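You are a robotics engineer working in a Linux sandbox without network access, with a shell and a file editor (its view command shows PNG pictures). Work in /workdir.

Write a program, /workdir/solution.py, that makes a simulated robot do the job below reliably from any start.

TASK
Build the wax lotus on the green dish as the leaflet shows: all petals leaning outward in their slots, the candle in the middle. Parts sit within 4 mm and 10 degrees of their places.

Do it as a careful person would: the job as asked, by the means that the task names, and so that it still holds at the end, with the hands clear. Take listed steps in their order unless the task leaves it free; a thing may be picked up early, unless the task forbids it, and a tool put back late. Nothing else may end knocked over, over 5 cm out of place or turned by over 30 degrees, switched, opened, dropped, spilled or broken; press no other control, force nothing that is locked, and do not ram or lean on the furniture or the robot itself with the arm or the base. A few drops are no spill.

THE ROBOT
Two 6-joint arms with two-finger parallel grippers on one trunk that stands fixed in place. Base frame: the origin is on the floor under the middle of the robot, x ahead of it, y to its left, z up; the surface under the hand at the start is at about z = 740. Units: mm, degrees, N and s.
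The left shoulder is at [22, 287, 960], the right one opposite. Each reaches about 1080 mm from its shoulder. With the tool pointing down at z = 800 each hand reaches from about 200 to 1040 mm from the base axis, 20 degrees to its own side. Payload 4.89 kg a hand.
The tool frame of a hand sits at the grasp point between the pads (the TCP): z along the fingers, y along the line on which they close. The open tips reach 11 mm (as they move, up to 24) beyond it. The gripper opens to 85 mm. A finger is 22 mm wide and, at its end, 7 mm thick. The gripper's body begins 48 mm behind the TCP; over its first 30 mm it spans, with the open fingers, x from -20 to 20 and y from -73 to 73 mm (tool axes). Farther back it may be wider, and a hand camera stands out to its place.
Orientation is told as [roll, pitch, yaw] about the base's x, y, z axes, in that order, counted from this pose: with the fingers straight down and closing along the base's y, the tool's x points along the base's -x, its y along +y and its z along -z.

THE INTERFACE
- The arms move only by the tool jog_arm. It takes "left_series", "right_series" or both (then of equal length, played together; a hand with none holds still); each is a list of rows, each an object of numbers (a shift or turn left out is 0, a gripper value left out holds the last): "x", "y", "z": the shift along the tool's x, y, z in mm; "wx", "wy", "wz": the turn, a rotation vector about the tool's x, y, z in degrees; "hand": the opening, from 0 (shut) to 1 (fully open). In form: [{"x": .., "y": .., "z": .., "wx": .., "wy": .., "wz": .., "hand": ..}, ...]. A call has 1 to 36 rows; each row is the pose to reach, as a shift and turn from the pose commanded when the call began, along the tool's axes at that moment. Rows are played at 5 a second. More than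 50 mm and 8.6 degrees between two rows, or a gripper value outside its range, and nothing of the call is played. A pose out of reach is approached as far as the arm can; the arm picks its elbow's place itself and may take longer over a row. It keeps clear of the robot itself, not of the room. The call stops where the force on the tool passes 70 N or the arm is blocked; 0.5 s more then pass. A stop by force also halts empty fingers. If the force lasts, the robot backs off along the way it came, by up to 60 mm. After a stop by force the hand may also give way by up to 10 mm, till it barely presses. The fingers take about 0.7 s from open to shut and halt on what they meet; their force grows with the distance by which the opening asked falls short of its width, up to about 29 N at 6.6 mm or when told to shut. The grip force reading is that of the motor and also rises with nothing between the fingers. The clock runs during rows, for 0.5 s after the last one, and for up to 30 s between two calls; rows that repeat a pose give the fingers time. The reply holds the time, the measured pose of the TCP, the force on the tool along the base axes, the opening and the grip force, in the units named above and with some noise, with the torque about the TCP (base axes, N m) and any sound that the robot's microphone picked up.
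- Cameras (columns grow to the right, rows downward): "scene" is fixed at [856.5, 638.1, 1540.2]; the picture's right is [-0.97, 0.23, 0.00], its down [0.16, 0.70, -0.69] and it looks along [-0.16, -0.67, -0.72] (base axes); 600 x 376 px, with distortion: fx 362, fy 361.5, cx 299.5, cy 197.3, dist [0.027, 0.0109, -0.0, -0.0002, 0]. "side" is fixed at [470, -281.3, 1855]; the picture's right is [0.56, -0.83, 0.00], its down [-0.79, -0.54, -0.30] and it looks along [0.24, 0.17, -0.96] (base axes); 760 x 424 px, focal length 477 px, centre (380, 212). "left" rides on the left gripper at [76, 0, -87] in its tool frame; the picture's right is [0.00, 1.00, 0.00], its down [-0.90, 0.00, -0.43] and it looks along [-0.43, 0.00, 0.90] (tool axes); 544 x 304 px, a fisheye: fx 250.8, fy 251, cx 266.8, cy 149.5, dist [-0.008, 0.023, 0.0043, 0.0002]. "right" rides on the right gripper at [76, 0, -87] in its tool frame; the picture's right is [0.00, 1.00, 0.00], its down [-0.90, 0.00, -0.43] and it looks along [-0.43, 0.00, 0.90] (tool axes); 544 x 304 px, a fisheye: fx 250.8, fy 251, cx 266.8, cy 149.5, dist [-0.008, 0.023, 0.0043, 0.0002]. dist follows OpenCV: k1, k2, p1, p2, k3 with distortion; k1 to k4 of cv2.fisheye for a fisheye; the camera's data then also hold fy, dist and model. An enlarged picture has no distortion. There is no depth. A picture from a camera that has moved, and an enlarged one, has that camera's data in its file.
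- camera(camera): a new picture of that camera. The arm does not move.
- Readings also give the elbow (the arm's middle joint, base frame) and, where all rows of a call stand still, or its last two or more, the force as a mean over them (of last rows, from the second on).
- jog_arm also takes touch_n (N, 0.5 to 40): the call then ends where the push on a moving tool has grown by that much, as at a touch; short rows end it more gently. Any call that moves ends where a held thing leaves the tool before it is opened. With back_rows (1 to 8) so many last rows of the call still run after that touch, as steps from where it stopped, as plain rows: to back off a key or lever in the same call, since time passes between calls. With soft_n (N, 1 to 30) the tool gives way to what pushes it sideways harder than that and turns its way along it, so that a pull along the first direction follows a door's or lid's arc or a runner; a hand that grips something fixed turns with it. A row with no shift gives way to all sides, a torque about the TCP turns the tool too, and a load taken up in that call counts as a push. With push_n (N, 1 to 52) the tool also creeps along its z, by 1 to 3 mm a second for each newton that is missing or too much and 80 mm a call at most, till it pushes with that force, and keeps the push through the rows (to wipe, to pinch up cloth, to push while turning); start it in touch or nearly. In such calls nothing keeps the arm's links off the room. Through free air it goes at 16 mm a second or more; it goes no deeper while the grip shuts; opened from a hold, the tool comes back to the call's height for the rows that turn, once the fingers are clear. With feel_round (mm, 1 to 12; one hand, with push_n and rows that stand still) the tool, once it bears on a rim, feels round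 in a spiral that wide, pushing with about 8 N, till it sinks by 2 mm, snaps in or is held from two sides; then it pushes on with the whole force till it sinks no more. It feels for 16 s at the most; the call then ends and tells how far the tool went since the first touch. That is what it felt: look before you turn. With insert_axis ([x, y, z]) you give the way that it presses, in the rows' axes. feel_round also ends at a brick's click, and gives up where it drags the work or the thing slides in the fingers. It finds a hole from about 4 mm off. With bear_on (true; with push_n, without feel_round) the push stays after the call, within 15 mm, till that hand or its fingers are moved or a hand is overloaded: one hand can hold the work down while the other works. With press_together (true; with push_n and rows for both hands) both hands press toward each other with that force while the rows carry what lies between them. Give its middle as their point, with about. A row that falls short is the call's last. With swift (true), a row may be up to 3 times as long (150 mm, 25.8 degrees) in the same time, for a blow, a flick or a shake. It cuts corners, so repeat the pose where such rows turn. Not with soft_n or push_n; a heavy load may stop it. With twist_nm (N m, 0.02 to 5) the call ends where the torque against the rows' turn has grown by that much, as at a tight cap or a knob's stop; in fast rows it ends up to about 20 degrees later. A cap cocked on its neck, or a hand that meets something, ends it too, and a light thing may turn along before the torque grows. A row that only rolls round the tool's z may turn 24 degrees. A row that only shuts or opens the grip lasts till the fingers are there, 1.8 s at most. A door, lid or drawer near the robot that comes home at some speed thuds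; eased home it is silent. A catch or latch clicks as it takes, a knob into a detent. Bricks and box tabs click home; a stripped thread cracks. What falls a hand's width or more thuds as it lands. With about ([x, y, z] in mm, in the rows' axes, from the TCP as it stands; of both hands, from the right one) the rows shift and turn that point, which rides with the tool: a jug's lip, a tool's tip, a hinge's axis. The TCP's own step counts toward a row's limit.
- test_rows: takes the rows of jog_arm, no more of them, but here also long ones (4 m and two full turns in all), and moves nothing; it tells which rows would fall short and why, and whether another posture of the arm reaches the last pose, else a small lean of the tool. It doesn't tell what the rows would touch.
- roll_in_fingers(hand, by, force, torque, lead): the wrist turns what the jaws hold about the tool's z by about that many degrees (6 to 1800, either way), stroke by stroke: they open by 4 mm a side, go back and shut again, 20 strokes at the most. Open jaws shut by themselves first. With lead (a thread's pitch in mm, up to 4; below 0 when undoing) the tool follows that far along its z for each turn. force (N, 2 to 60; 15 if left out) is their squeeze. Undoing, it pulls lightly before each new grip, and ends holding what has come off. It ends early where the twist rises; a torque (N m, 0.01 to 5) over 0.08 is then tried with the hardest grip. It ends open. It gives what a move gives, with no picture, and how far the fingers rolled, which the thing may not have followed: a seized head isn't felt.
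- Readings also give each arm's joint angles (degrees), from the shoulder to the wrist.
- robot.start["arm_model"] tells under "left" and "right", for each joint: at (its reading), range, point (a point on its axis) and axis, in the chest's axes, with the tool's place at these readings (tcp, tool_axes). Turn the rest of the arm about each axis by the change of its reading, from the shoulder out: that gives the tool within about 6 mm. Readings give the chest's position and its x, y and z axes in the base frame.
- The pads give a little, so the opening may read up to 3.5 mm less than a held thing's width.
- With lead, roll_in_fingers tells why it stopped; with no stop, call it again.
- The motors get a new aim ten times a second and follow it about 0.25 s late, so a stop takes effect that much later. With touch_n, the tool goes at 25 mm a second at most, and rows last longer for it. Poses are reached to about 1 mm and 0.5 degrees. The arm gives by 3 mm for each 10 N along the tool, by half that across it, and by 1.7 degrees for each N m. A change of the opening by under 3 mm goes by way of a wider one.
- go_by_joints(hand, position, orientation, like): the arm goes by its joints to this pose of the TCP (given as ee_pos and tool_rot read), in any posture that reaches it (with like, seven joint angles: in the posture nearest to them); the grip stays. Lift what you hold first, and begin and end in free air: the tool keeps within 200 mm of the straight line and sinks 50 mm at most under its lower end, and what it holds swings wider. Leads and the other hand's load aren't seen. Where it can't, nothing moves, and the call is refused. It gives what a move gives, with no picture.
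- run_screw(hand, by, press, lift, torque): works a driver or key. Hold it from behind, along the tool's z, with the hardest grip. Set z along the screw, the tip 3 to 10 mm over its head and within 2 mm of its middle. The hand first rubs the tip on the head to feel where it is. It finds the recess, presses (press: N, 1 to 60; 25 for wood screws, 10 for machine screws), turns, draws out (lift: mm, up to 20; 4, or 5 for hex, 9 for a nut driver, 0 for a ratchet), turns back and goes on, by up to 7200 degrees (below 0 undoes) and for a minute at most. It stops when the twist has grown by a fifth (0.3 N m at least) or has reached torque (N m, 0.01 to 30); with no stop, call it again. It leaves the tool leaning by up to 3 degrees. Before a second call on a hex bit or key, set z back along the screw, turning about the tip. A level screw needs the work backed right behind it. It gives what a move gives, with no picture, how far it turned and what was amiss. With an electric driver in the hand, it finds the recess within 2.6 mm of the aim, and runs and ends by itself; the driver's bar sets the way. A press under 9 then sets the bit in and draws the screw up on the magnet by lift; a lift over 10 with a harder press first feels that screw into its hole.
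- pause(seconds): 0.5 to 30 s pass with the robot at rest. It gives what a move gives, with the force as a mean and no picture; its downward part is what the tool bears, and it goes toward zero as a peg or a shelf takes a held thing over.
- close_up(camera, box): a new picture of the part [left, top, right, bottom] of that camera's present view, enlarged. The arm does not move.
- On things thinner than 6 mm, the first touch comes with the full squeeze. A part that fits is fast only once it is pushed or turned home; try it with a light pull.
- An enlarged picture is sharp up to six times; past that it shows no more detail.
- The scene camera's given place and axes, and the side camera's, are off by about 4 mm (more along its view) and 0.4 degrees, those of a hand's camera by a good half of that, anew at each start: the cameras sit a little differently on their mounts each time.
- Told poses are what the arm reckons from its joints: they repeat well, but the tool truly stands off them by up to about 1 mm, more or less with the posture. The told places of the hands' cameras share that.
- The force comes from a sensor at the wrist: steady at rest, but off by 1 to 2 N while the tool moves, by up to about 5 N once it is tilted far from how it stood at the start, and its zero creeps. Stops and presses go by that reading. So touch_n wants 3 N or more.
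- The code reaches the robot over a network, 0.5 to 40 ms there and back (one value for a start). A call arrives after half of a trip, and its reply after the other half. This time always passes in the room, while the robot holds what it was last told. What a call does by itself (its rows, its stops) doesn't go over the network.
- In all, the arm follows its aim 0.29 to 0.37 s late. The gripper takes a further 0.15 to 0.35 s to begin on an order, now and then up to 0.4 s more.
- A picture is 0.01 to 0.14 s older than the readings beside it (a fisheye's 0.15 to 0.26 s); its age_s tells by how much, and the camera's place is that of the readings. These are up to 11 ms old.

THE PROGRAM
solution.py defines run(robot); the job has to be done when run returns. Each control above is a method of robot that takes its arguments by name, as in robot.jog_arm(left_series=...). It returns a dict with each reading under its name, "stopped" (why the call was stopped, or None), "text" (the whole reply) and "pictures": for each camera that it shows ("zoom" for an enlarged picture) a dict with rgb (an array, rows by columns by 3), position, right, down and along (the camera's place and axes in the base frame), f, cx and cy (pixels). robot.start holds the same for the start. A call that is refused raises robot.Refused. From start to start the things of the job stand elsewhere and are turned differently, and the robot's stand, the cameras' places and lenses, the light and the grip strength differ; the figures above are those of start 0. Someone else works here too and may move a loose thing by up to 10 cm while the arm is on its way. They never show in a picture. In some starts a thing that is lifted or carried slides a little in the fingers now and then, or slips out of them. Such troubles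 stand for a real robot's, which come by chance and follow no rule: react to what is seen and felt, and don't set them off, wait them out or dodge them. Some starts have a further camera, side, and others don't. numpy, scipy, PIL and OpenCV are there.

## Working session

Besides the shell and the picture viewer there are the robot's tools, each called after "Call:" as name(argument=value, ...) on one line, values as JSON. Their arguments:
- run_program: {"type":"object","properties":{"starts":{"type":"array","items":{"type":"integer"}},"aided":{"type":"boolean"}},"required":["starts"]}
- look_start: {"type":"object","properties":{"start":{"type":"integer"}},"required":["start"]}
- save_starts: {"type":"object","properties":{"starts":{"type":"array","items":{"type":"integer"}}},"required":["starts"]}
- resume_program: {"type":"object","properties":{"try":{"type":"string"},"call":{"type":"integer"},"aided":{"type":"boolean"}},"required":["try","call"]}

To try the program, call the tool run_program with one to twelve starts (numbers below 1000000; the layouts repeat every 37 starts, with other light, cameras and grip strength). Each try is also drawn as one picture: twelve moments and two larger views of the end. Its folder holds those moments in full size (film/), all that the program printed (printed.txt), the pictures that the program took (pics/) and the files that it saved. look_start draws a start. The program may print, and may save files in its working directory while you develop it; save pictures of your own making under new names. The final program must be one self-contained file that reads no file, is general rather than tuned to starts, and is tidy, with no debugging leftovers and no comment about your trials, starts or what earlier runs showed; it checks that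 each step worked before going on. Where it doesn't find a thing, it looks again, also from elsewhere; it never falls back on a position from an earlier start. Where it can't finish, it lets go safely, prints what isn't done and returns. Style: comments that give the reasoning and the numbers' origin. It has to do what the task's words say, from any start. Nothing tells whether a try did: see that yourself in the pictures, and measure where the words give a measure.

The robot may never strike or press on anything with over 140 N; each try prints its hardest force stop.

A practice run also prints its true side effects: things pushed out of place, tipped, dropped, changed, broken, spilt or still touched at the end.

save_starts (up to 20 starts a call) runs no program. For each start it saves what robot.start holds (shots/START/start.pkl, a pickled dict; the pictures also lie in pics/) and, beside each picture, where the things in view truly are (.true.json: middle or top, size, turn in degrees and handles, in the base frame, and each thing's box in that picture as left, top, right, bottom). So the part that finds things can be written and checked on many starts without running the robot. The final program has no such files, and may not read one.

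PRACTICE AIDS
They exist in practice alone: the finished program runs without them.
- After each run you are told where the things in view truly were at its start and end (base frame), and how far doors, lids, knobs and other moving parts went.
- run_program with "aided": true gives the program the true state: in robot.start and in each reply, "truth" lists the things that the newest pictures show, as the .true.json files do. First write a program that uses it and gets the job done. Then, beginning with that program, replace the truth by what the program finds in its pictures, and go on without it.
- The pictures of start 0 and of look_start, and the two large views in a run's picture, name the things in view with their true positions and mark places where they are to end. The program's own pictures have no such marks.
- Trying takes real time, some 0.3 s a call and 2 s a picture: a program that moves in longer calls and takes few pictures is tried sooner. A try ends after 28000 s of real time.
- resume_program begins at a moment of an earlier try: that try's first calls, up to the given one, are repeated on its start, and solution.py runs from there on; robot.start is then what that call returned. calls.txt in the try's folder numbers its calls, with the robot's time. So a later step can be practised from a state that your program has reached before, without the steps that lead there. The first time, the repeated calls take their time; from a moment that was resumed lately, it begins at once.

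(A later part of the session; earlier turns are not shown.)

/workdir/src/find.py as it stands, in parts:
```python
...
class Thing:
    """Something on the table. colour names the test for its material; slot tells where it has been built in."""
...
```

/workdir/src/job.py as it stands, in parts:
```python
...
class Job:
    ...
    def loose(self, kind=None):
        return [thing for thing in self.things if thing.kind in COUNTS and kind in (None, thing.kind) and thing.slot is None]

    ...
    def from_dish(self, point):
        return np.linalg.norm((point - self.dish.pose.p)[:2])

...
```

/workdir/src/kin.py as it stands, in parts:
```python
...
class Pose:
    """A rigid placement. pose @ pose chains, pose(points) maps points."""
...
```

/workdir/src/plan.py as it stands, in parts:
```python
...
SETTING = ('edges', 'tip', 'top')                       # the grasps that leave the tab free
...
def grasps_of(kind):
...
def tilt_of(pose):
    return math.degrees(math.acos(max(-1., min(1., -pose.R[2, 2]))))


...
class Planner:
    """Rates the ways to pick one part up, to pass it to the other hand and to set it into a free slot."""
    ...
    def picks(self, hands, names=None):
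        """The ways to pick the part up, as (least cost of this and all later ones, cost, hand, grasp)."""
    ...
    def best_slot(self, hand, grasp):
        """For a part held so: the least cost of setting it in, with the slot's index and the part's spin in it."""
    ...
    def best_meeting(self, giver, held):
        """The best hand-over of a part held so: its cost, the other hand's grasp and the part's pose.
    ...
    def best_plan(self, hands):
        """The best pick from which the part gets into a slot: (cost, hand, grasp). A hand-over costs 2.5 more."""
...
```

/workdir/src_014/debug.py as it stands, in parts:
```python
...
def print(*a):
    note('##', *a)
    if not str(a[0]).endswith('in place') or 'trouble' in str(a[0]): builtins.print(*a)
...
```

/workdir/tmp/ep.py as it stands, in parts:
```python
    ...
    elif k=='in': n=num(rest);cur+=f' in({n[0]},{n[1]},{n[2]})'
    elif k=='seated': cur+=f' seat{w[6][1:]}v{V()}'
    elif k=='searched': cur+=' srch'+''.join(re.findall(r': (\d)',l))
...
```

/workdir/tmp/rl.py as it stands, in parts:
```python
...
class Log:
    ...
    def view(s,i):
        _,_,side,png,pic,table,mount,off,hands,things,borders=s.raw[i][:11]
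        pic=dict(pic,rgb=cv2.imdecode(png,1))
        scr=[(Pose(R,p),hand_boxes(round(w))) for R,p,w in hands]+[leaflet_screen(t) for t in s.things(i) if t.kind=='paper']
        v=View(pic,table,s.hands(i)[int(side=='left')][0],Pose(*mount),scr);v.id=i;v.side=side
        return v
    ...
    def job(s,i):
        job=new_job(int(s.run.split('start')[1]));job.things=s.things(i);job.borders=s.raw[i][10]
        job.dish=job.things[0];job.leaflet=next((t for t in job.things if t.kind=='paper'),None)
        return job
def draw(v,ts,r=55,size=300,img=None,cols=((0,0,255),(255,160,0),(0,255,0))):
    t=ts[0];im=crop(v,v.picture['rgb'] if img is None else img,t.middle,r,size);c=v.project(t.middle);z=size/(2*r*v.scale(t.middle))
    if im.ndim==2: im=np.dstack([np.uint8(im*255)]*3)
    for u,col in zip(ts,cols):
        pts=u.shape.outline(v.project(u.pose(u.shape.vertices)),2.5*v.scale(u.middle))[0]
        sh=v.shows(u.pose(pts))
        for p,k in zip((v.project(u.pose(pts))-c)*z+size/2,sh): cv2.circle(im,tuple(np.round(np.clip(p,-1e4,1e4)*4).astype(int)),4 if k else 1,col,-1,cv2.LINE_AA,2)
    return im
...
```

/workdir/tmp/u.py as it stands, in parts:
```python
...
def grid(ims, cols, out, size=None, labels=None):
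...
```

```bash
cd /workdir && sed -i "s/    elif k=='seated': cur+=f' seat{w\[6\]\[1:\]}v{V()}'/    elif k=='seated': cur+=f' seat{w[6][1:]}v{V()}' if 'fl' not in cur.split()[-1] or w[4]=='white' or float(w[6])<.6 else ''/" tmp/ep.py && for s in 3 9 14 16 17 19; do echo == $s; python tmp/ep.py 016_start$s all | grep -E 'Fw|Fc' | grep -v layi | head -n 9| cut -c1-330; done
```

```text
== 3
c446 Fw.92v143 (912,-187,744) R collar 6.70 t0/80 T-0.3 [collar 0 w15] H.85v145 M0.16 H.78v146 [edges 0 w32] H.64v149 S0:0.04 fl190/238 H.73v151 H.81v152 d13.5 H.80v153 in(0.2,1.2,-14.6) seat.93v154 OK15
c484 Fw.96v155 (915,-317,744) R edges 6.67 t0/80 T-0.2 [edges 0 w32] H.85v157 M1.51 H.75v158 [tip 1 w6] H.66v161 S1:0.09 fl160/221 H.59v163(11mm 14deg) S1:4.07 fl166/220 H.68v164(12mm 12deg) S1:4.16 fl161/216 H.67v165(13mm 14deg) !no slot within reach for the white part
c518 put0 fl455/684 seat.90v166 srch0041 Fw.78v172 (498,-150,746) R collar 4.10 t2/110 [collar 1 w15] H.65v174 M0.03 H.70v175 [edges 0 w32] H.61v178 S2:0.00 fl151/217 H.73v180 H.67v181 d12.8 H.72v182 in(-0.5,0.1,-13.2) seat.69v183 OK16
c576 Fw.90v184 (460,104,744) R edges 3.97 t0/80 T-0.3 [edges 0 w32] H.73v186 M1.42 H.76v187 [tip 0 w6] H.61v190 S1:0.06 fl130/203 H.55v192(13mm 34deg) S1:0.14 fl127/204 H.44v193(20mm 19deg) S1:1.11 fl104/200 H.18v194 !the white part is not seen in the hand
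c610 put20 fl403/604 seat.91v195 seat.76v195 srch0031 Fw.91v201 (552,64,744) R edges 3.97 t0/80 T0.0 [edges 0 w32] H.78v203 M1.56 H.75v204 [tip 1 w6] H.56v207 S1:0.08 fl134/208 H.56v209(23mm 24deg) S3:4.53 fl88/147 H.58v210(22mm 24deg) S1:0.14 fl130/205 H.57v211(10mm 11deg) !no slot within reach for the white part
c665 put-0 fl386/612 seat.90v212 seat.75v212 srch0031 Fw.67v218 (519,17,745) R collar 4.61 t1/110 [collar 0 w15] H.53v220 M0.60 H.58v221 [tip 1 w6] H.64v224 S3:0.07 fl116/189 H.65v226 H.68v227 d11.1 H.64v228 in(0.0,-0.3,-10.8) seat.73v229 OK17
c724 Fw.91v230 (933,-407,744) R edges 3.97 t0/80 T-0.1 [edges 1 w32] H.80v232 M1.57 H.71v233 [tip 0 w6] H.70v236 S1:0.09 fl107/178 H.59v238(10mm 14deg) S1:0.01 fl111/168 H.68v239(13mm 14deg) S1:0.12 fl108/172 H.65v240(13mm 16deg) !no slot within reach for the white part
c759 put0 fl312/533 seat.88v241 seat.77v241 seat.77v241 srch0021 Fw.62v247 (498,29,746) R collar 4.62 t2/110 [collar 0 w15] H.60v249 M0.64 H.69v250 [tip 0 w6] H.64v253 S4:0.07 fl99/172 H.62v255(74mm 78deg) !no slot within reach for the white part
c808 put45 fl287/531 seat.90v256 seat.75v256 seat.76v256 srch0021 Fw.68v262 (497,-100,746) R collar 4.63 t5/110 T-0.3 [collar 0 w15] H.50v264 M0.60 H.63v265 [tip 0 w5] H.66v268 S4:0.08 fl106/182 H.68v270(74mm 79deg) !no slot within reach for the white part
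== 9
c569 Fw.93v177 (566,-226,744) R edges 3.97 t0/80 T-0.2 [edges 1 w31] H.84v179 M2.34 H.65v180 M2.26 H.74v183 [tip 0 w6] H.59v186 S0:0.10 fl158/241 H.59v188(8mm 8deg) S0:4.14 fl158/228 H.61v189 H.62v190 d6.5 d5.4 d6.3 d8.9 H.51v191 in(2.3,-0.6,-10.4) seat.88v192 OK15
c625 Fw.69v193 (856,-247,746) R collar 5.39 t27/80 T-0.6 [collar 1 w15] H.65v195 M0.33 H.69v196 [edges 1 w32] H.61v199 S2:0.08 fl146/219 H.67v201 H.66v202 d12.8 H.59v203 in(-0.2,-0.2,-12.6) seat.70v204 OK16
c665 Fw.92v205 (471,-284,744) R edges 3.97 t0/80 T-0.3 [edges 1 w32] H.70v207 M1.65 H.73v208 [tip 1 w6] H.69v211 S1:0.09 fl131/210 H.52v213(10mm 16deg) S1:4.02 fl140/200 H.70v214(11mm 16deg) S1:0.11 fl130/199 H.63v215(10mm 13deg) !no slot within reach for the white part
== 14
c503 Fw.68v161 (795,-174,752) R ends 6.12 t9/98 [ends 0 w69] H.59v163(6mm 11deg) M0.28 H.64v164 [edges 0 w32] H.63v167 S0:0.08 fl150/240 H.60v169 H.65v170 d12.5 H.69v171 in(-0.0,0.5,-13.2) seat.86v172 OK15
c539 Fw.89v173 (464,-224,744) L edges 3.97 t0/80 T0.1 [edges 1 w32] H.68v175 M1.47 H.60v176 [tip 0 w6] H.65v179 S1:0.11 fl116/202 H.54v181 H.58v182 d11.7 H.51v183 in(0.4,0.1,-11.8) seat.66v184 OK16
c576 Fw.94v185 (853,-287,744) R edges 3.97 t0/80 T0.2 [edges 1 w32] H.77v187 M1.66 H.72v188 [tip 1 w6] H.64v191 S2:0.10 fl125/200 H.48v193 H.53v194 d11.5 H.57v195 in(3.1,-0.6,-10.0) seat.73v196 OK17
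c615 Fw.91v197 (783,-384,744) R collar 4.68 t0/80 T0.3 [collar 0 w16] H.86v199 M0.65 H.82v200 [tip 0 w6] H.60v203 S3:0.07 fl84/166 H.45v205 H.54v206 d11.1 H.38v207 in(-0.7,0.2,-11.2) seat.72v208 OK18
c653 Fw.91v209 (745,-420,744) R edges 4.49 t0/80 T0.3 [edges 1 w32] H.81v211 M1.72 H.69v212 [tip 1 w6] H.59v215 S4:0.09 fl84/138 H.41v217 H.46v218 d11.1 H.56v219(52mm 58deg) in(45.5,-1.6,13.8) !no slot within reach for the white part
c690 put24 fl208/463 seat.92v220 seat.77v220 seat.73v220 seat.77v220 srch0011 Fw.63v226 (438,-56,748) R collar 4.66 t8/110 [collar 1 w15] H.50v228 M0.60 H.62v229 [tip 1 w6] H.68v232 S4:0.09 fl80/158 H.62v234(10mm 9deg) S4:4.04 fl73/139 H.50v235 H.64v236(25mm 28deg) S4:4.88 fl32/58 H.72v237 H.61v238 d14.3 H.52v239 in(0.3,0.6,-14.
== 16
c1306 Fw.79v403 (682,-279,754) R collar 4.45 t6/70 T0.1 [collar 1 w15] H.55v405 M0.73 H.65v406 [edges 0 w32] H.64v409 S0:0.32 fl159/246 H.56v411 H.62v412 d11.0 H.57v413 in(0.2,0.1,-11.9) seat.72v414 OK15
c1343 Fw.89v415 (413,-240,744) L edges 3.98 t0/80 T-0.4 [edges 1 w32] H.79v417 M1.55 H.65v418 [tip 1 w6] H.65v421 S1:0.10 fl134/211 H.50v423 H.51v424 d11.7 H.45v425 in(0.7,0.4,-11.3) seat.69v426 OK16
c1381 Fw.81v427 (656,-441,750) R collar 5.03 t11/70 T0.0 [collar 0 w15] H.80v429 M0.37 H.74v430 [edges 1 w32] H.60v433 S3:0.36 fl110/188 H.65v435 H.64v436 d14.1 H.60v437 in(-0.2,0.5,-15.0) seat.80v438 OK17
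c1420 Fw.92v439 (645,-469,745) R collar 5.36 t3/80 [collar 0 w15] H.45v441 M0.81 H.64v442 M0.69 H.72v445 [tip 1 w6] H.69v448 S2:0.08 fl107/175 H.53v450(3mm 21deg) S2:4.18 fl98/164 H.67v451(8mm 21deg) S2:0.10 fl107/178 H.51v452 H.54v453 d9.3 H.51v454 in(-0.2,0.5,-8.9) seat.09v455 fl235/457 seat.56v456 seat.97v456 seat.95v456 seat
== 17
c487 Fw.83v154 (860,-121,754) R collar 6.89 t24/80 [collar 1 w16] H.73v156 M0.15 H.76v157(1mm 11deg) [edges 1 w32] H.61v160 S0:0.05 fl192/239 H.67v162 H.72v163 d14.0 H.72v164 in(-0.4,0.9,-15.2) seat.92v165 OK15
c524 Fw.94v166 (460,188,744) L edges 3.97 t0/80 T0.2 [edges 0 w32] H.71v168 M1.63 H.63v169 [tip 1 w6] H.66v172 S1:0.09 fl126/196 H.52v174 H.51v175 d3.9 d3.8 d11.7 H.42v176 in(0.1,-0.3,-11.6) seat.68v177 OK16
c565 Fw.91v178 (730,-417,744) R edges 4.02 t0/80 T-0.1 [edges 0 w32] H.75v180 M1.47 H.73v181 [tip 1 w6] H.62v184 S2:0.09 fl130/201 H.55v186(44mm 50deg) S3:6.05 fl10/24 H.51v187 H.51v188 d10.8 H.53v189 in(-0.2,-1.2,-10.5) seat.36v190 fl268/535 seat.21v191 seat.93v191 seat.78v191 a white part is not in its place srch0031
== 19
c528 Fw.89v171 (782,-369,753) R edges 3.14 t33/30 [edges 1 w32] H.79v173 S0:0.97 fl168/247 H.58v174 H.66v175 d3.9 d11.4 H.61v176 in(-0.4,2.1,-11.4) seat.71v177 OK15
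c553 Fw.90v178 (926,-341,745) R collar 4.85 t3/80 [collar 0 w15] H.80v180 M0.14 H.72v181 [edges 0 w32] H.59v184 S2:0.07 fl149/213 H.70v186 H.70v187 d14.3 H.68v188 in(0.0,0.7,-14.7) seat.73v189 OK16
c590 Fw.89v190 (963,-335,746) R collar 5.81 t5/80 T-0.2 [collar 0 w15] H.87v192 M0.64 H.71v193 [tip 1 w6] H.59v196 S3:0.09 fl113/187 H.52v198 H.57v199 d12.0 H.47v200 in(0.4,-0.1,-11.7) seat.73v201 OK17
c624 push Fw.83v202 push [ 921.6 -182.8 744.3] [ 925.3 -215.8 768. ] [ 0. 57. 0.] pushed 0.40 [ 0.7 -1.6 -1.1] srch0021
c698 put16 fl239/521 seat.90v224 seat.75v224 seat.75v224 seat.89v224 seat.89v224 srch0021 Fw.68v230 (502,14,747) R collar 4.67 t7/110 [collar 0 w15] H.51v232 M0.61 H.65v233 [tip 1 w5] H.63v236 S4:0.08 fl100/177 H.52v238(75mm 82deg) !no slot within reach for the white part
c747 put45 fl294/538 seat.89v239 seat.77v239 seat.76v239 seat.92v239 seat.91v239 srch0021 Fw.69v245 (497,-103,747) R collar 4.64 t6/110 [collar 1 w15] H.51v247 M0.59 H.59v248 [tip 0 w6] H.62v251 S4:0.08 fl99/174 H.61v253(74mm 81deg) !no slot within reach for the white part
c793 put45 fl258/534 seat.89v254 seat.76v254 seat.76v254 seat.92v254 seat.89v254 found {'red': 0, 'pink': 0, 'white': 2, 'candle': 1} srch0021 Fw.70v272 (498,-102,747) R collar 4.63 t5/110 T-0.1 [collar 0 w15] H.68v274(3mm 10deg) M0.66 H.75v275 [tip 0 w5] H.65v278 S4:0.08 fl99/184 H.57v280(73mm 81deg) !no slot within reach for t
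c866 put43 fl284/537 seat.90v281 seat.75v281 seat.75v281 seat.91v281 seat.89v281 srch0021 Fw.70v287 (498,-101,746) R collar 4.61 t3/110 [collar 1 w15] H.66v289 M0.65 H.75v290 [tip 1 w5] H.64v293 S4:0.09 fl97/176 H.53v295(6mm 37deg) S1:4.08 fl100/171 H.57v296(75mm 78deg) !no slot within reach for the white part
c916 put41 fl284/531 seat.90v297 seat.78v297 seat.75v297 seat.92v297 seat.91v297 srch0021 Fw.70v303 (535,-169,746) R collar 4.62 t2/110 [collar 0 w15] H.64v305(7mm 11deg) M0.64 H.74v306(9mm 12deg) [tip 0 w6] H.62v309 S4:0.08 fl98/181 H.46v311(70mm 77deg) !no slot within reach for the white part
```

```bash
cd /workdir && S=400 R=70 python tmp/rl.py 016_start3 161 162 163 164 165 192 226 255
```

```text
(no output)
```

View /workdir/tmp/o.png

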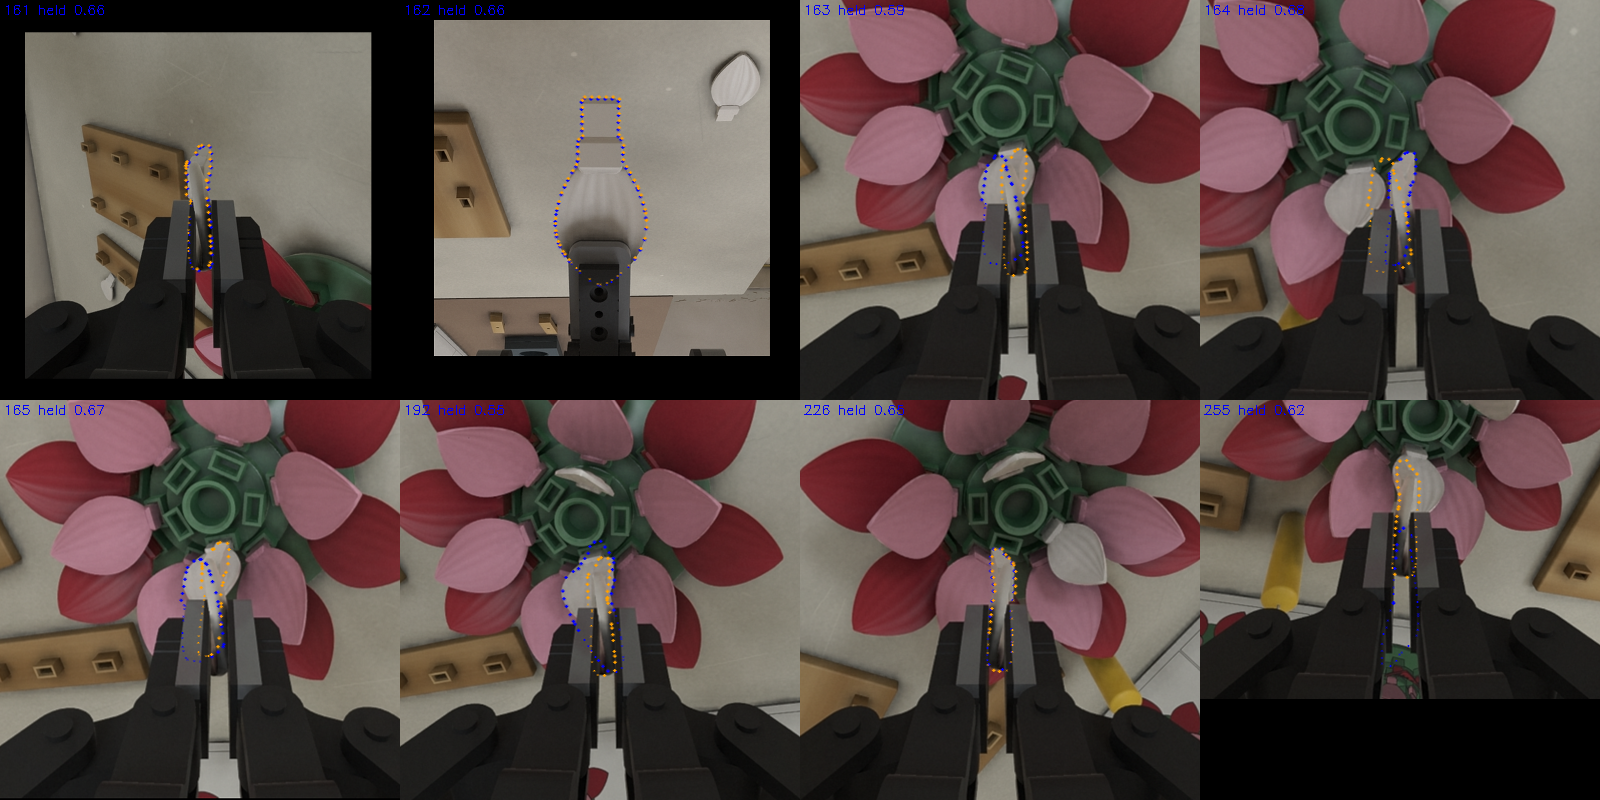

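```bash
cd /workdir && cat > tmp/t_p.py <<'E'
from rl import *
for run,i in (('016_start1',160),('016_start16',151)):
    L=Log(run);job=L.job(i)
    part=job.loose('pink')[0];P=Planner(job,part)
    print(run,part.middle,part.pose.R[:,2],[(c,k,m.p-job.dish.pose.p) for c,k,_,m in P.slots])
    t0=time.time();print(P.best_plan(job.hands),time.time()-t0)
    for n,(b,c,h,gr) in enumerate(itertools.islice(P.picks(job.hands),400)):
        if n%12==0 or n<3: print(n,round(b,1),round(c,1),h.side,gr.name,round(tilt_of(gr.pose)),round(tilt_of(part.pose@gr.pose)),P.best_slot(h,gr)[0],P.best_meeting(h,gr)[0])
    # all feasible setting grasps
    for h in job.hands:
        print(h.side,sorted((round(P.best_slot(h,w)[0],1),w.name,round(tilt_of(w.pose))) for g_ in grasps_of('pink') if g_.name in SETTING and g_.cost<.6 and g_.fits for w in g_.both_ways)[:8])
E
timeout 550 python tmp/t_p.py
```

```text
016_start1 [ 580.7 -494.6  748.3] [ 0.  -0.9  0.5] [(0.0, 5, array([ 33.8, -19.5,  33. ]))]
(inf, None, None) 11.011898517608643
0 0.1 0.2 right edges 70 8 inf inf
1 0.1 0.2 right edges 70 8 inf inf
2 0.2 0.4 right edges 70 8 inf inf
12 0.5 0.7 right edges 70 8 inf inf
24 0.7 0.9 right edges 80 18 inf inf
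36 1.1 3.3 right edges 60 7 inf inf
48 1.2 1.4 right edges 70 8 inf inf
60 1.3 1.5 right edges 70 8 inf inf
72 1.4 1.5 right edges 100 38 inf inf
84 1.5 1.7 right edges 80 18 inf inf
96 1.6 2.6 right edges 60 7 inf inf
108 1.6 1.8 right edges 70 11 inf inf
120 1.8 2.0 right edges 90 28 inf inf
132 1.9 2.0 right edges 90 28 inf inf
144 2.0 4.3 right edges 60 7 inf inf
156 2.1 2.2 right edges 110 48 inf inf
168 2.2 2.4 right edges 80 18 inf inf
180 2.2 2.4 right edges 90 28 inf inf
192 2.3 2.5 right edges 70 11 inf inf
204 2.4 2.5 right edges 80 19 inf inf
216 2.4 2.5 right edges 70 11 inf inf
228 2.4 2.6 right collar 80 18 inf 1.5452319853772405
240 2.5 2.7 right collar 60 2 inf inf
252 2.7 2.9 right collar 60 9 inf inf
264 2.7 2.9 right collar 70 12 inf inf
276 2.8 5.1 right edges 60 7 inf inf
288 2.9 3.1 right edges 90 29 inf inf
300 3.0 4.1 right edges 60 7 inf inf
312 3.0 3.2 right edges 70 11 inf inf
324 3.1 3.3 right edges 110 48 inf inf
336 3.3 3.4 right edges 80 19 inf inf
348 3.4 3.8 left edges 110 48 inf 4.526812339821659
360 3.5 3.6 right edges 100 39 inf inf
372 3.5 3.7 right collar 70 8 inf inf
384 3.7 3.8 right edges 110 48 inf inf
396 3.8 4.0 right edges 100 39 inf inf
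right [(np.float64(0.0), 'edges', 0), (np.float64(0.0), 'edges', 0), (np.float64(0.1), 'edges', 10), (np.float64(0.1), 'edges', 10), (np.float64(0.1), 'edges', 10), (np.float64(0.1), 'edges', 10), (np.float64(0.4), 'edges', 20), (np.float64(0.4), 'edges', 20)]
left [(np.float64(0.0), 'edges', 0), (np.float64(0.0), 'edges', 0), (np.float64(0.1), 'edges', 10), (np.float64(0.1), 'edges', 10), (np.float64(0.4), 'edges', 20), (np.float64(0.4), 'edges', 20), (np.float64(1.0), 'edges', 30), (np.float64(1.0), 'edges', 30)]
016_start16 [ 460.8 -524.8  748.3] [-0.9  0.   0.5] [(0.0, 5, array([ 33.7, -19.5,  33. ]))]
(inf, None, None) 7.75284481048584
0 0.0 0.1 right edges 60 2 inf inf
1 0.0 0.4 right edges 60 2 inf inf
2 0.2 0.3 right edges 60 2 inf inf
12 0.5 3.2 right edges 70 8 inf inf
24 1.2 1.2 right edges 60 2 inf inf
36 1.2 1.4 right edges 60 2 inf inf
48 1.5 3.1 right collar 60 2 inf 2.1664090447564694
60 1.6 1.6 right edges 70 11 inf inf
72 1.8 1.8 right edges 80 19 inf inf
84 2.0 2.0 right collar 60 9 inf 2.1664090447564694
96 2.2 2.4 right edges 90 29 inf inf
108 2.3 2.4 right collar 50 12 inf inf
120 2.4 2.4 right edges 70 11 inf inf
132 2.5 4.1 right collar 60 2 inf 2.1664090447564694
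144 2.7 3.0 right edges 90 29 inf inf
156 2.9 2.9 right edges 70 11 inf inf
168 3.0 3.1 right edges 70 11 inf inf
180 3.3 3.3 right edges 80 19 inf inf
192 3.5 3.8 right edges 90 29 inf inf
204 3.8 3.8 right collar 51 15 inf inf
216 4.5 4.5 right collar 62 20 inf 2.1664090447564694
right [(np.float64(0.0), 'edges', 0), (np.float64(0.0), 'edges', 0), (np.float64(0.1), 'edges', 10), (np.float64(0.1), 'edges', 10), (np.float64(0.1), 'edges', 10), (np.float64(0.1), 'edges', 10), (np.float64(0.4), 'edges', 20), (np.float64(0.4), 'edges', 20)]
left [(np.float64(0.0), 'edges', 0), (np.float64(0.0), 'edges', 0), (np.float64(0.1), 'edges', 10), (np.float64(0.1), 'edges', 10), (np.float64(0.1), 'edges', 10), (np.float64(0.1), 'edges', 10), (np.float64(0.4), 'edges', 20), (np.float64(0.4), 'edges', 20)]
```

```bash
cd /workdir && python tmp/ep.py 016_start3 0 480 | cut -c1-250; echo; python tmp/ep.py 016_start9 0 560 | cut -c1-250; echo; python tmp/ep.py 016_start14 0 500 | cut -c1-250; echo; python tmp/ep.py 016_start17 0 500 | cut -c1-250; echo; python tmp/ep.py 016_start19 0 690 | cut -c1-300
```

```text
c47 layi Fp.98v22 (773,-163,748) R edges 0.24 t8/70 [edges 1 w44] H.86v24 put4 srch8651
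c67 layi Fw.87v28 (839,-130,744) R collar 1.51 t0/80 T-0.4 [collar 0 w15] H.60v30 put5 srch8651
c88 layi Fw.93v34 (636,-88,744) L collar 1.51 t0/80 T-0.3 [collar 0 w15] H.54v36 put5 srch8651 Fr.93v40 (886,38,752) L edges 0.74 t22/20 [edges 1 w50] H.95v42 S0:0.30 fl221/251 H.95v43 H.91v44 d12.3 H.89v45 in(-0.3,0.1,-11.7) seat.96v46 OK1

c47 layi Fp.97v22 (797,23,748) L collar 1.51 t2/60 [collar 0 w15] H.92v24 put3 srch8651
c68 layi Fc.85v28 (823,-76,784) L top 0.01 t0/0 [top 1 w22] H.73v30 put5 srch8651 Fr.95v34 (665,92,752) R edges 1.17 t22/20 [edges 0 w50] H.92v36 S0:0.23 fl262/279 H.88v37 H.89v38 d12.8 H.89v39 in(-0.2,0.8,-12.4) seat.97v40 OK1
c112 layi Fw.82v41 (612,-158,744) L ends 3.56 t0/79 T0.2 [ends 0 w68] H.70v43 put2 srch7651
c135 layi Fw.93v47 (610,-128,744) R edges 0.05 t0/80 T-0.3 [edges 0 w32] H.82v49 put3 srch7651 Fr.94v53 (740,150,786) R edges 0.02 t4/0 [edges 0 w50] H.83v55 S2:0.00 fl368/477 H.90v56 H.87v57 d12.6 H.79v58 in(0.7,2.4,-13.9) seat.94v59 OK2
c294 layi Fr.88v95 (813,107,757) L side 2.38 t7/67 [side 0 w4] H.82v97 put4 srch1651
c315 layi Fr.85v101 (794,458,752) L collar 3.07 t17/35 [collar 1 w16] H.96v103 put4 srch1651 Fr.97v107 (831,435,753) L edges 3.43 t20/20 [edges 1 w50] H.92v109 S3:2.44 fl80/118 H.87v110 H.91v111 d12.6 H.92v112 in(0.4,-0.4,-12.3) seat.98v113 OK8
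c464 Fp.96v145 (631,-478,748) R edges 2.82 t22/40 [edges 1 w44] H.91v147 S5:2.06 fl79/103 H.83v148 H.82v149 d3.6 d11.3 H.80v150 in(0.5,0.7,-11.2) seat.95v151 OK12
c521 layi Fp.96v164 (713,-254,760) R side 5.30 t37/87 [side 1 w4] H.92v166 put6 srch0151 Fp.98v170 (452,-124,748) R edges 3.02 t32/30 T-0.5 [edges 1 w44] H.91v172 S4:1.34 fl129/187 H.85v173 H.85v174

c47 layi Fp.96v22 (518,-18,748) L edges 0.00 t2/60 [edges 1 w44] H.84v24 put3 srch8651 Fr.91v28 (787,46,752) L edges 0.74 t22/20 [edges 1 w50] H.91v30 S0:0.31 fl236/275 H.94v31 H.93v32 d12.2 H.91v33 in(-0.4,0.3,-11.8) seat.95v34 OK1
c226 layi Fr.92v77 (788,263,759) L collar 4.49 t29/30 [collar 1 w15] H.97v79 put4 srch1651 Fr.98v83 (811,456,752) L edges 2.86 t7/50 [edges 1 w50] H.92v85 S3:2.46 fl0/0 H.92v86 H.91v87 d11.6 H.90v88 in(0.4,0.0,-11.2) seat.94v89 OK8
c425 layi Fp.94v140 (562,-274,761) R ends 3.83 t3/65 [ends 0 w78] H.90v142 put5 srch0151 Fp.92v146 (423,-354,748) R edges 4.31 t8/70 [edges 1 w43] H.83v148 M1.76 H.85v149 M1.76 H.84v152 [tip 1 w6] H.94v155 S4:1.26 fl167/282 H.62v157 H.78v158 d11.6 H.

c47 layi Fp.96v22 (725,-107,749) L collar 2.24 t18/60 T-0.5 [collar 1 w15] H.93v24 put4 srch8651
c69 layi Fw.90v28 (890,-9,744) R collar 2.04 t0/80 T-0.2 [collar 1 w15] H.48v30 put5 srch8651 Fr.94v34 (708,148,786) R edges 0.02 t3/0 [edges 0 w50] H.87v36 S0:0.00 fl474/492 H.88v37 H.91v38 d12.5 H.85v39 in(0.5,0.4,-11.9) seat.96v40 OK1
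c253 push Fr.97v83 push [887.5 247.4 759.3] [838.1 271.8 777. ] [ 51.1 -29.5 0. ] pushed 41.77 [ 0. -0.4 0.2] srch1651
c267 layi Fr.94v88 (893,245,758) L collar 2.10 t26/30 [collar 0 w15] H.98v90 put4 srch1651 Fr.93v94 (910,425,753) L edges 3.42 t20/20 [edges 1 w50] H.92v96 S3:2.51 fl97/150 H.86v97 H.88v98 d13.3 H.93v99 in(0.4,-0.8,-12.1) seat.98v100 OK8
c425 layi Fp.97v136 (801,-355,749) R collar 3.97 t27/60 T-0.8 [collar 1 w15] H.86v138 put4 srch0151 Fp.96v142 (551,-325,748) L edges 4.20 t2/60 [edges 1 w43] H.83v144 M1.70 H.90v145 [tip 1 w6] H.91v148 S4:1.27 fl189/283 H.59v150 H.82v151 d11.7 H.84v1

c69 layi Fp.97v29 (630,11,748) R edges 0.00 t2/60 [edges 0 w43] H.88v31 put4 srch7651 Fr.92v35 (897,2,752) L collar 5.50 t17/60 [collar 0 w15] H.87v37 M0.65 H.97v38 [edges 1 w50] H.88v41 S2:0.30 fl350/487 H.88v43 H.88v44 d12.3 H.85v45 in(0.3,0.3,-11.8) seat.98v46 OK2
c132 Fr.93v47 (635,156,758) R edges 1.55 t27/30 [edges 1 w50] H.94v49 S5:0.70 fl152/155 H.95v50 H.93v51 d4.3 d12.1 H.91v52 in(-0.2,1.1,-12.0) seat.97v53 OK3
c242 layi Fr.95v82 (944,384,752) L edges 0.00 t2/40 [edges 1 w50] H.94v84 put4 srch1651 Fr.96v88 (910,435,752) L edges 6.38 t14/30 [edges 8 w6] !the grasp on the red part failed
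c406 layi Fp.97v133 (676,-432,755) R collar 5.03 t13/80 [collar 0 w16] H.64v135(2mm 9deg) put5 srch0251 Fp.98v139 (576,-519,748) R edges 4.74 t18/80 [edges 1 w43] H.81v141 M1.94 H.85v142 [tip 0 w6] H.94v145 S1:1.27 fl197/298 H.64v147 H.78v148 d11.6 H.80v149 in(0.2,0.0,-11.0) seat.92v150 OK13
c463 push Fp.94v151 push [1019.1 -256.9 748.3] [ 977. -276.6 768. ] [59. 0. 0.] pushed 48.20 [ 0.4 -0.1 -0.5] srch0151
c478 push !the pink part is out of reach
c528 Fw.89v171 (782,-369,753) R edges 3.14 t33/30 [edges 1 w32] H.79v173 S0:0.97 fl168/247 H.58v174 H.66v175 d3.9 d11.4 H.61v176 in(-0.4,2.1,-11.4) seat.71v177 OK15
c624 push Fw.83v202 push [ 921.6 -182.8 744.3] [ 925.3 -215.8 768. ] [ 0. 57. 0.] pushed 0.40 [ 0.7 -1.6 -1.1] srch0021
c639 layi Fw.84v207 (866,-434,744) R ends 3.43 t0/79 T-0.5 [ends 0 w68] H.77v209 put2 srch0021 Fw.92v213 (520,-433,744) R edges 3.97 t0/80 T-0.2 [edges 0 w32] H.70v215 M1.55 H.69v216 [tip 0 w6] H.56v219 S1:0.09 fl99/174 H.53v221(11mm 15deg) S1:4.09 fl108/165 H.63v222(11mm 9deg)
```

```bash
cd /workdir && awk '{c=substr($3,2)+0} (c>=262 && c<=275) || (c>=463 && c<=505)' runs/016_start19/log.txt | grep -v seated | cut -c1-220; sed -n 264,273p runs/016_start19/calls.txt | cut -c1-200; S=400 R=80 python tmp/rl.py 016_start19 88 89 151 152 016_start0 69 70 94 95
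```

```text
   534   842 c262 searched [911.1 434.8 755. ] {'red': 1, 'pink': 6, 'white': 5, 'candle': 1}
   562   892 c267 found red q 0.96 views [88, 89] moved [ 0.1  0.9 -0.6] [ 0.2 -0.   0.3] up [-0.  -6.7  7.4] low -0.79
   562   892 c267 settled 0.95 [-0.  -6.7  7.4] -0.48
   562   906 c267 pick red [910.3 434.9 752.1] left edges cost 6.38 tilt 14.21 theta 30.73
   576   921 c270 closed edges 8.34 6.00 50.00 [-0.8 -5.6 13.7]
   582   927 c272 ## trouble: the grasp on the red part failed
   999  1586 c463 ## pink part 13 is in place
   999  1588 c463 ## pushing a pink part into the open
  1039  1659 c468 found pink q 0.94 views [151, 152] moved [-0.9  0.8  0. ] [0.3 0.4 0.4] up [-0.1 -8.8  4.7] low -0.74
  1039  1659 c468 settled 0.94 [-0.  -8.8  4.7] -0.38
  1071  1718 c469 push [1019.1 -256.9  748.3] [ 977.  -276.6  768. ] [59.  0.  0.]
  1076  1724 c471 pushed 48.20 [ 0.4 -0.1 -0.5]
  1087  1740 c478 searched [1048.6 -256.9  755. ] {'red': 0, 'pink': 1, 'white': 5, 'candle': 1}
  1087  1743 c478 ## pushing a pink part into the open
  1087  1791 c478 ## trouble: the pink part is out of reach
  1132  1830 c485 searched [1023.4 -257.7  755. ] {'red': 0, 'pink': 1, 'white': 5, 'candle': 1}
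  1141  1842 c489 found pink q 0.96 views [159, 160] moved [ 0.   0.9 -0.3] [ 0.3 -0.1  0.2] up [-0.  -8.8  4.7] low -0.92
  1141  1842 c489 settled 0.95 [-0.  -8.8  4.7] -0.36
  1141  1843 c489 pick pink [1024.5 -257.1  748.3] right collar cost 5.74 tilt 18.00 theta 80.00
  1148  1850 c492 closed collar 0.74 14.80 15.00 [0.6 0.4 0.4]
  1152  1858 c495 held pink q 0.77 views [161] moved [ 0.1  0.5 -1.2] [ 0.3  0.1 -0.9] up [ 0.2 -8.8  4.8] low 113.96
  1152  1859 c495 meeting 0.67 edges 10.00
  1166  1885 c501 held pink q 0.86 views [162, 163, 164] moved [-0.4  1.   0.7] [ 1.1 -0.4  0.2] up [ 0.1 -5.5  8.3] low 141.22
  1172  1893 c504 closed edges 0.84 43.60 44.00 [3.1 0.  0.4]
264 559.4 s jog_arm
265 559.4 s close_up
266 561.7 s jog_arm
267 561.7 s close_up
268 571.3 s jog_arm
269 574.1 s jog_arm
270 576.4 s jog_arm
271 579.8 s jog_arm
272 582.3 s jog_arm
273 586.6 s jog_arm
```

View /workdir/tmp/o.png

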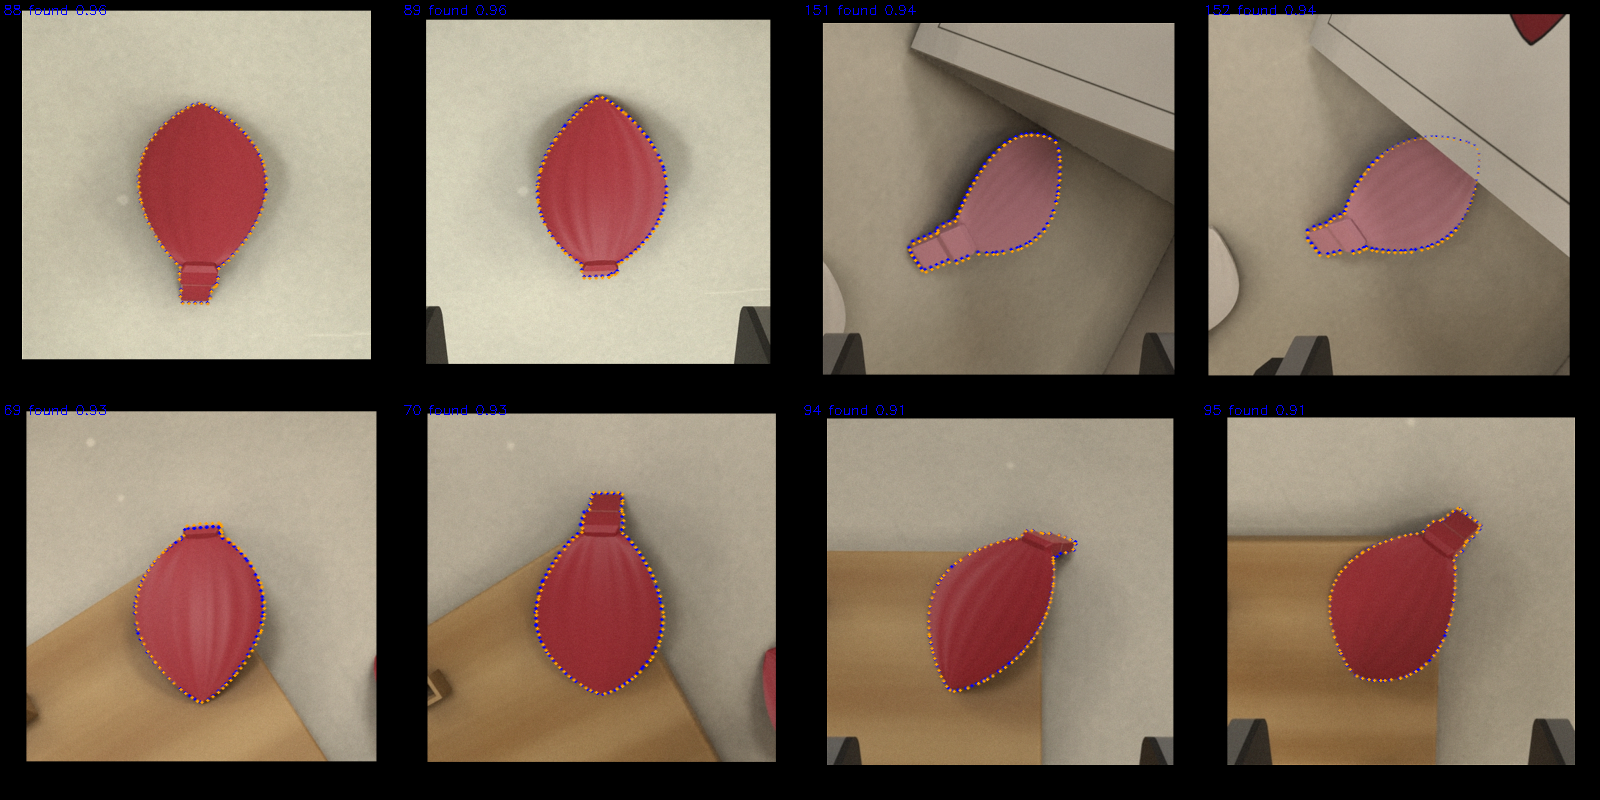

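```bash
cd /workdir && for s in 14 16 17; do grep -n -m2 -B1 -A1 'not in its place' runs/016_start$s/log.txt | cut -c1-200; grep -E 'seated' runs/016_start$s/log.txt | awk '$7<0.6' | head -n 6| cut -c1-200; done; cat > tmp/t_f.py <<'E'
from rl import *
ims=[];labs=[]
for run,ids in (('016_start14',(241,242,243,247)),('016_start17',(191,192,193,197)),('016_start16',(455,457,481,482))):
    L=Log(run)
    for i in ids:
        v=L.view(i);job=L.job(min(i+7,max(L.raw)));ts=[t for t in job.loose() if job.from_dish(t.middle)<120]
        c=Thing('candle',Pose(p=job.dish.pose.p+[0,0,10]))
        ims.append(draw(v,[c]+ts,r=90,size=400,cols=((0,255,0),(0,0,255),(255,160,0))));labs.append(f'{run} {i}')
grid(ims,4,'/workdir/tmp/o.png',labels=labs)
E
python tmp/t_f.py
```

```text
461-  1584  2495 c757 seated white q 0.20 views [241, 242, 243] moved [ 0.2 -0.4  0.2] [-1.8 -0.3 -3.9] up [ 0.1 -1.2  9.9] low 29.58
462:  1584  2495 c757 ## a white part is not in its place
463-  1600  2515 c764 searched [651.    5.3 755. ] {'red': 0, 'pink': 0, 'white': 1, 'candle': 1}
--
490-  1740  3068 c785 seated white q 0.75 views [253, 254, 255] moved [-0.5  0.4  0.7] [ 0.1  0.  -0.4] up [-0.  -0.9 10. ] low 30.06
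491:  1740  3068 c785 ## a white part is not in its place
492-  1757  3087 c792 searched [651.    5.3 755. ] {'red': 0, 'pink': 0, 'white': 1, 'candle': 1}
  1573  2478 c751 seated white q 0.31 views [240] moved [ 1.6 -0.6  0.2] [-0.  -2.6 -7.7] up [ 0.6 -0.8  9.9] low 29.42
  1584  2495 c757 seated white q 0.46 views [241, 242, 243] moved [-0.2  1.   2.8] [0.5 4.5 0.4] up [-0.8 -0.8  9.9] low 31.73
  1584  2495 c757 seated white q 0.20 views [241, 242, 243] moved [ 0.2 -0.4  0.2] [-1.8 -0.3 -3.9] up [ 0.1 -1.2  9.9] low 29.58
  1740  3068 c785 seated white q 0.49 views [253, 254, 255] moved [-0.2  1.4  3.2] [0.8 4.6 0.7] up [-0.8 -0.7  9.9] low 32.12
718-  3097  4404 c1472 seated pink q 0.97 views [456, 457, 458] moved [-0.4  0.6  0.2] [ 1.  -0.2 -0.1] up [ 0.  -0.7 10. ] low 21.61
719:  3097  4404 c1472 ## a white part is not in its place
720-  3113  4422 c1479 searched [601.  -44.5 755. ] {'red': 0, 'pink': 0, 'white': 1, 'candle': 1}
--
772-  3237  4619 c1547 seated pink q 0.97 views [481, 482, 483] moved [-0.5  0.7 -0.1] [ 1.  -0.2 -0.1] up [ 0.  -0.7 10. ] low 21.31
773:  3237  4619 c1547 ## a white part is not in its place
774-  3252  4639 c1554 searched [601.  -44.5 755. ] {'red': 0, 'pink': 0, 'white': 0, 'candle': 1}
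  3084  4386 c1466 seated white q 0.09 views [455] moved [-1.2  1.3 -0.8] [2.9 1.7 4. ] up [-0.3 -0.4 10. ] low 28.47
  3097  4403 c1472 seated pink q 0.56 views [456, 457, 458] moved [0.  0.3 0.5] [-0.1  0.3  0. ] up [-0.1 -0.9 10. ] low 21.85
  3097  4403 c1472 seated white q 0.17 views [456, 457, 458] moved [-0.7 -0.1 -1.3] [-1.   2.3  0.3] up [-0.4 -1.   9.9] low 27.91
  3224  4603 c1541 seated white q 0.31 views [480] moved [-0.6 -1.9  0.9] [-2.7  0.4 -4.6] up [ 0.  -1.3  9.9] low 30.35
  3237  4618 c1547 seated pink q 0.54 views [481, 482, 483] moved [0.  0.  0.5] [-0.2  0.5  0.1] up [-0.1 -0.9 10. ] low 21.88
  3237  4619 c1547 seated white q 0.27 views [481, 482, 483] moved [ 1.5 -0.7 -0.9] [-0.4 -3.4 -7.8] up [ 0.7 -0.9  9.9] low 28.23
375-  1319  2131 c607 seated white q 0.78 views [191, 192, 193] moved [0.4 1.  0.6] [ 1.2 -0.4  0.1] up [ 0.1 -0.7 10. ] low 29.96
376:  1319  2131 c607 ## a white part is not in its place
377-  1337  2150 c614 searched [750.6   4.8 755. ] {'red': 0, 'pink': 0, 'white': 3, 'candle': 1}
  1305  2112 c601 seated white q 0.36 views [190] moved [ 0.6 -3.3  0.7] [-3.  -2.5  2.7] up [ 0.4 -1.4  9.9] low 30.15
  1319  2131 c607 seated white q 0.21 views [191, 192, 193] moved [ 0.6 -2.4 -1.6] [-1.2 -1.6 -4. ] up [ 0.3 -1.1  9.9] low 27.87
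```

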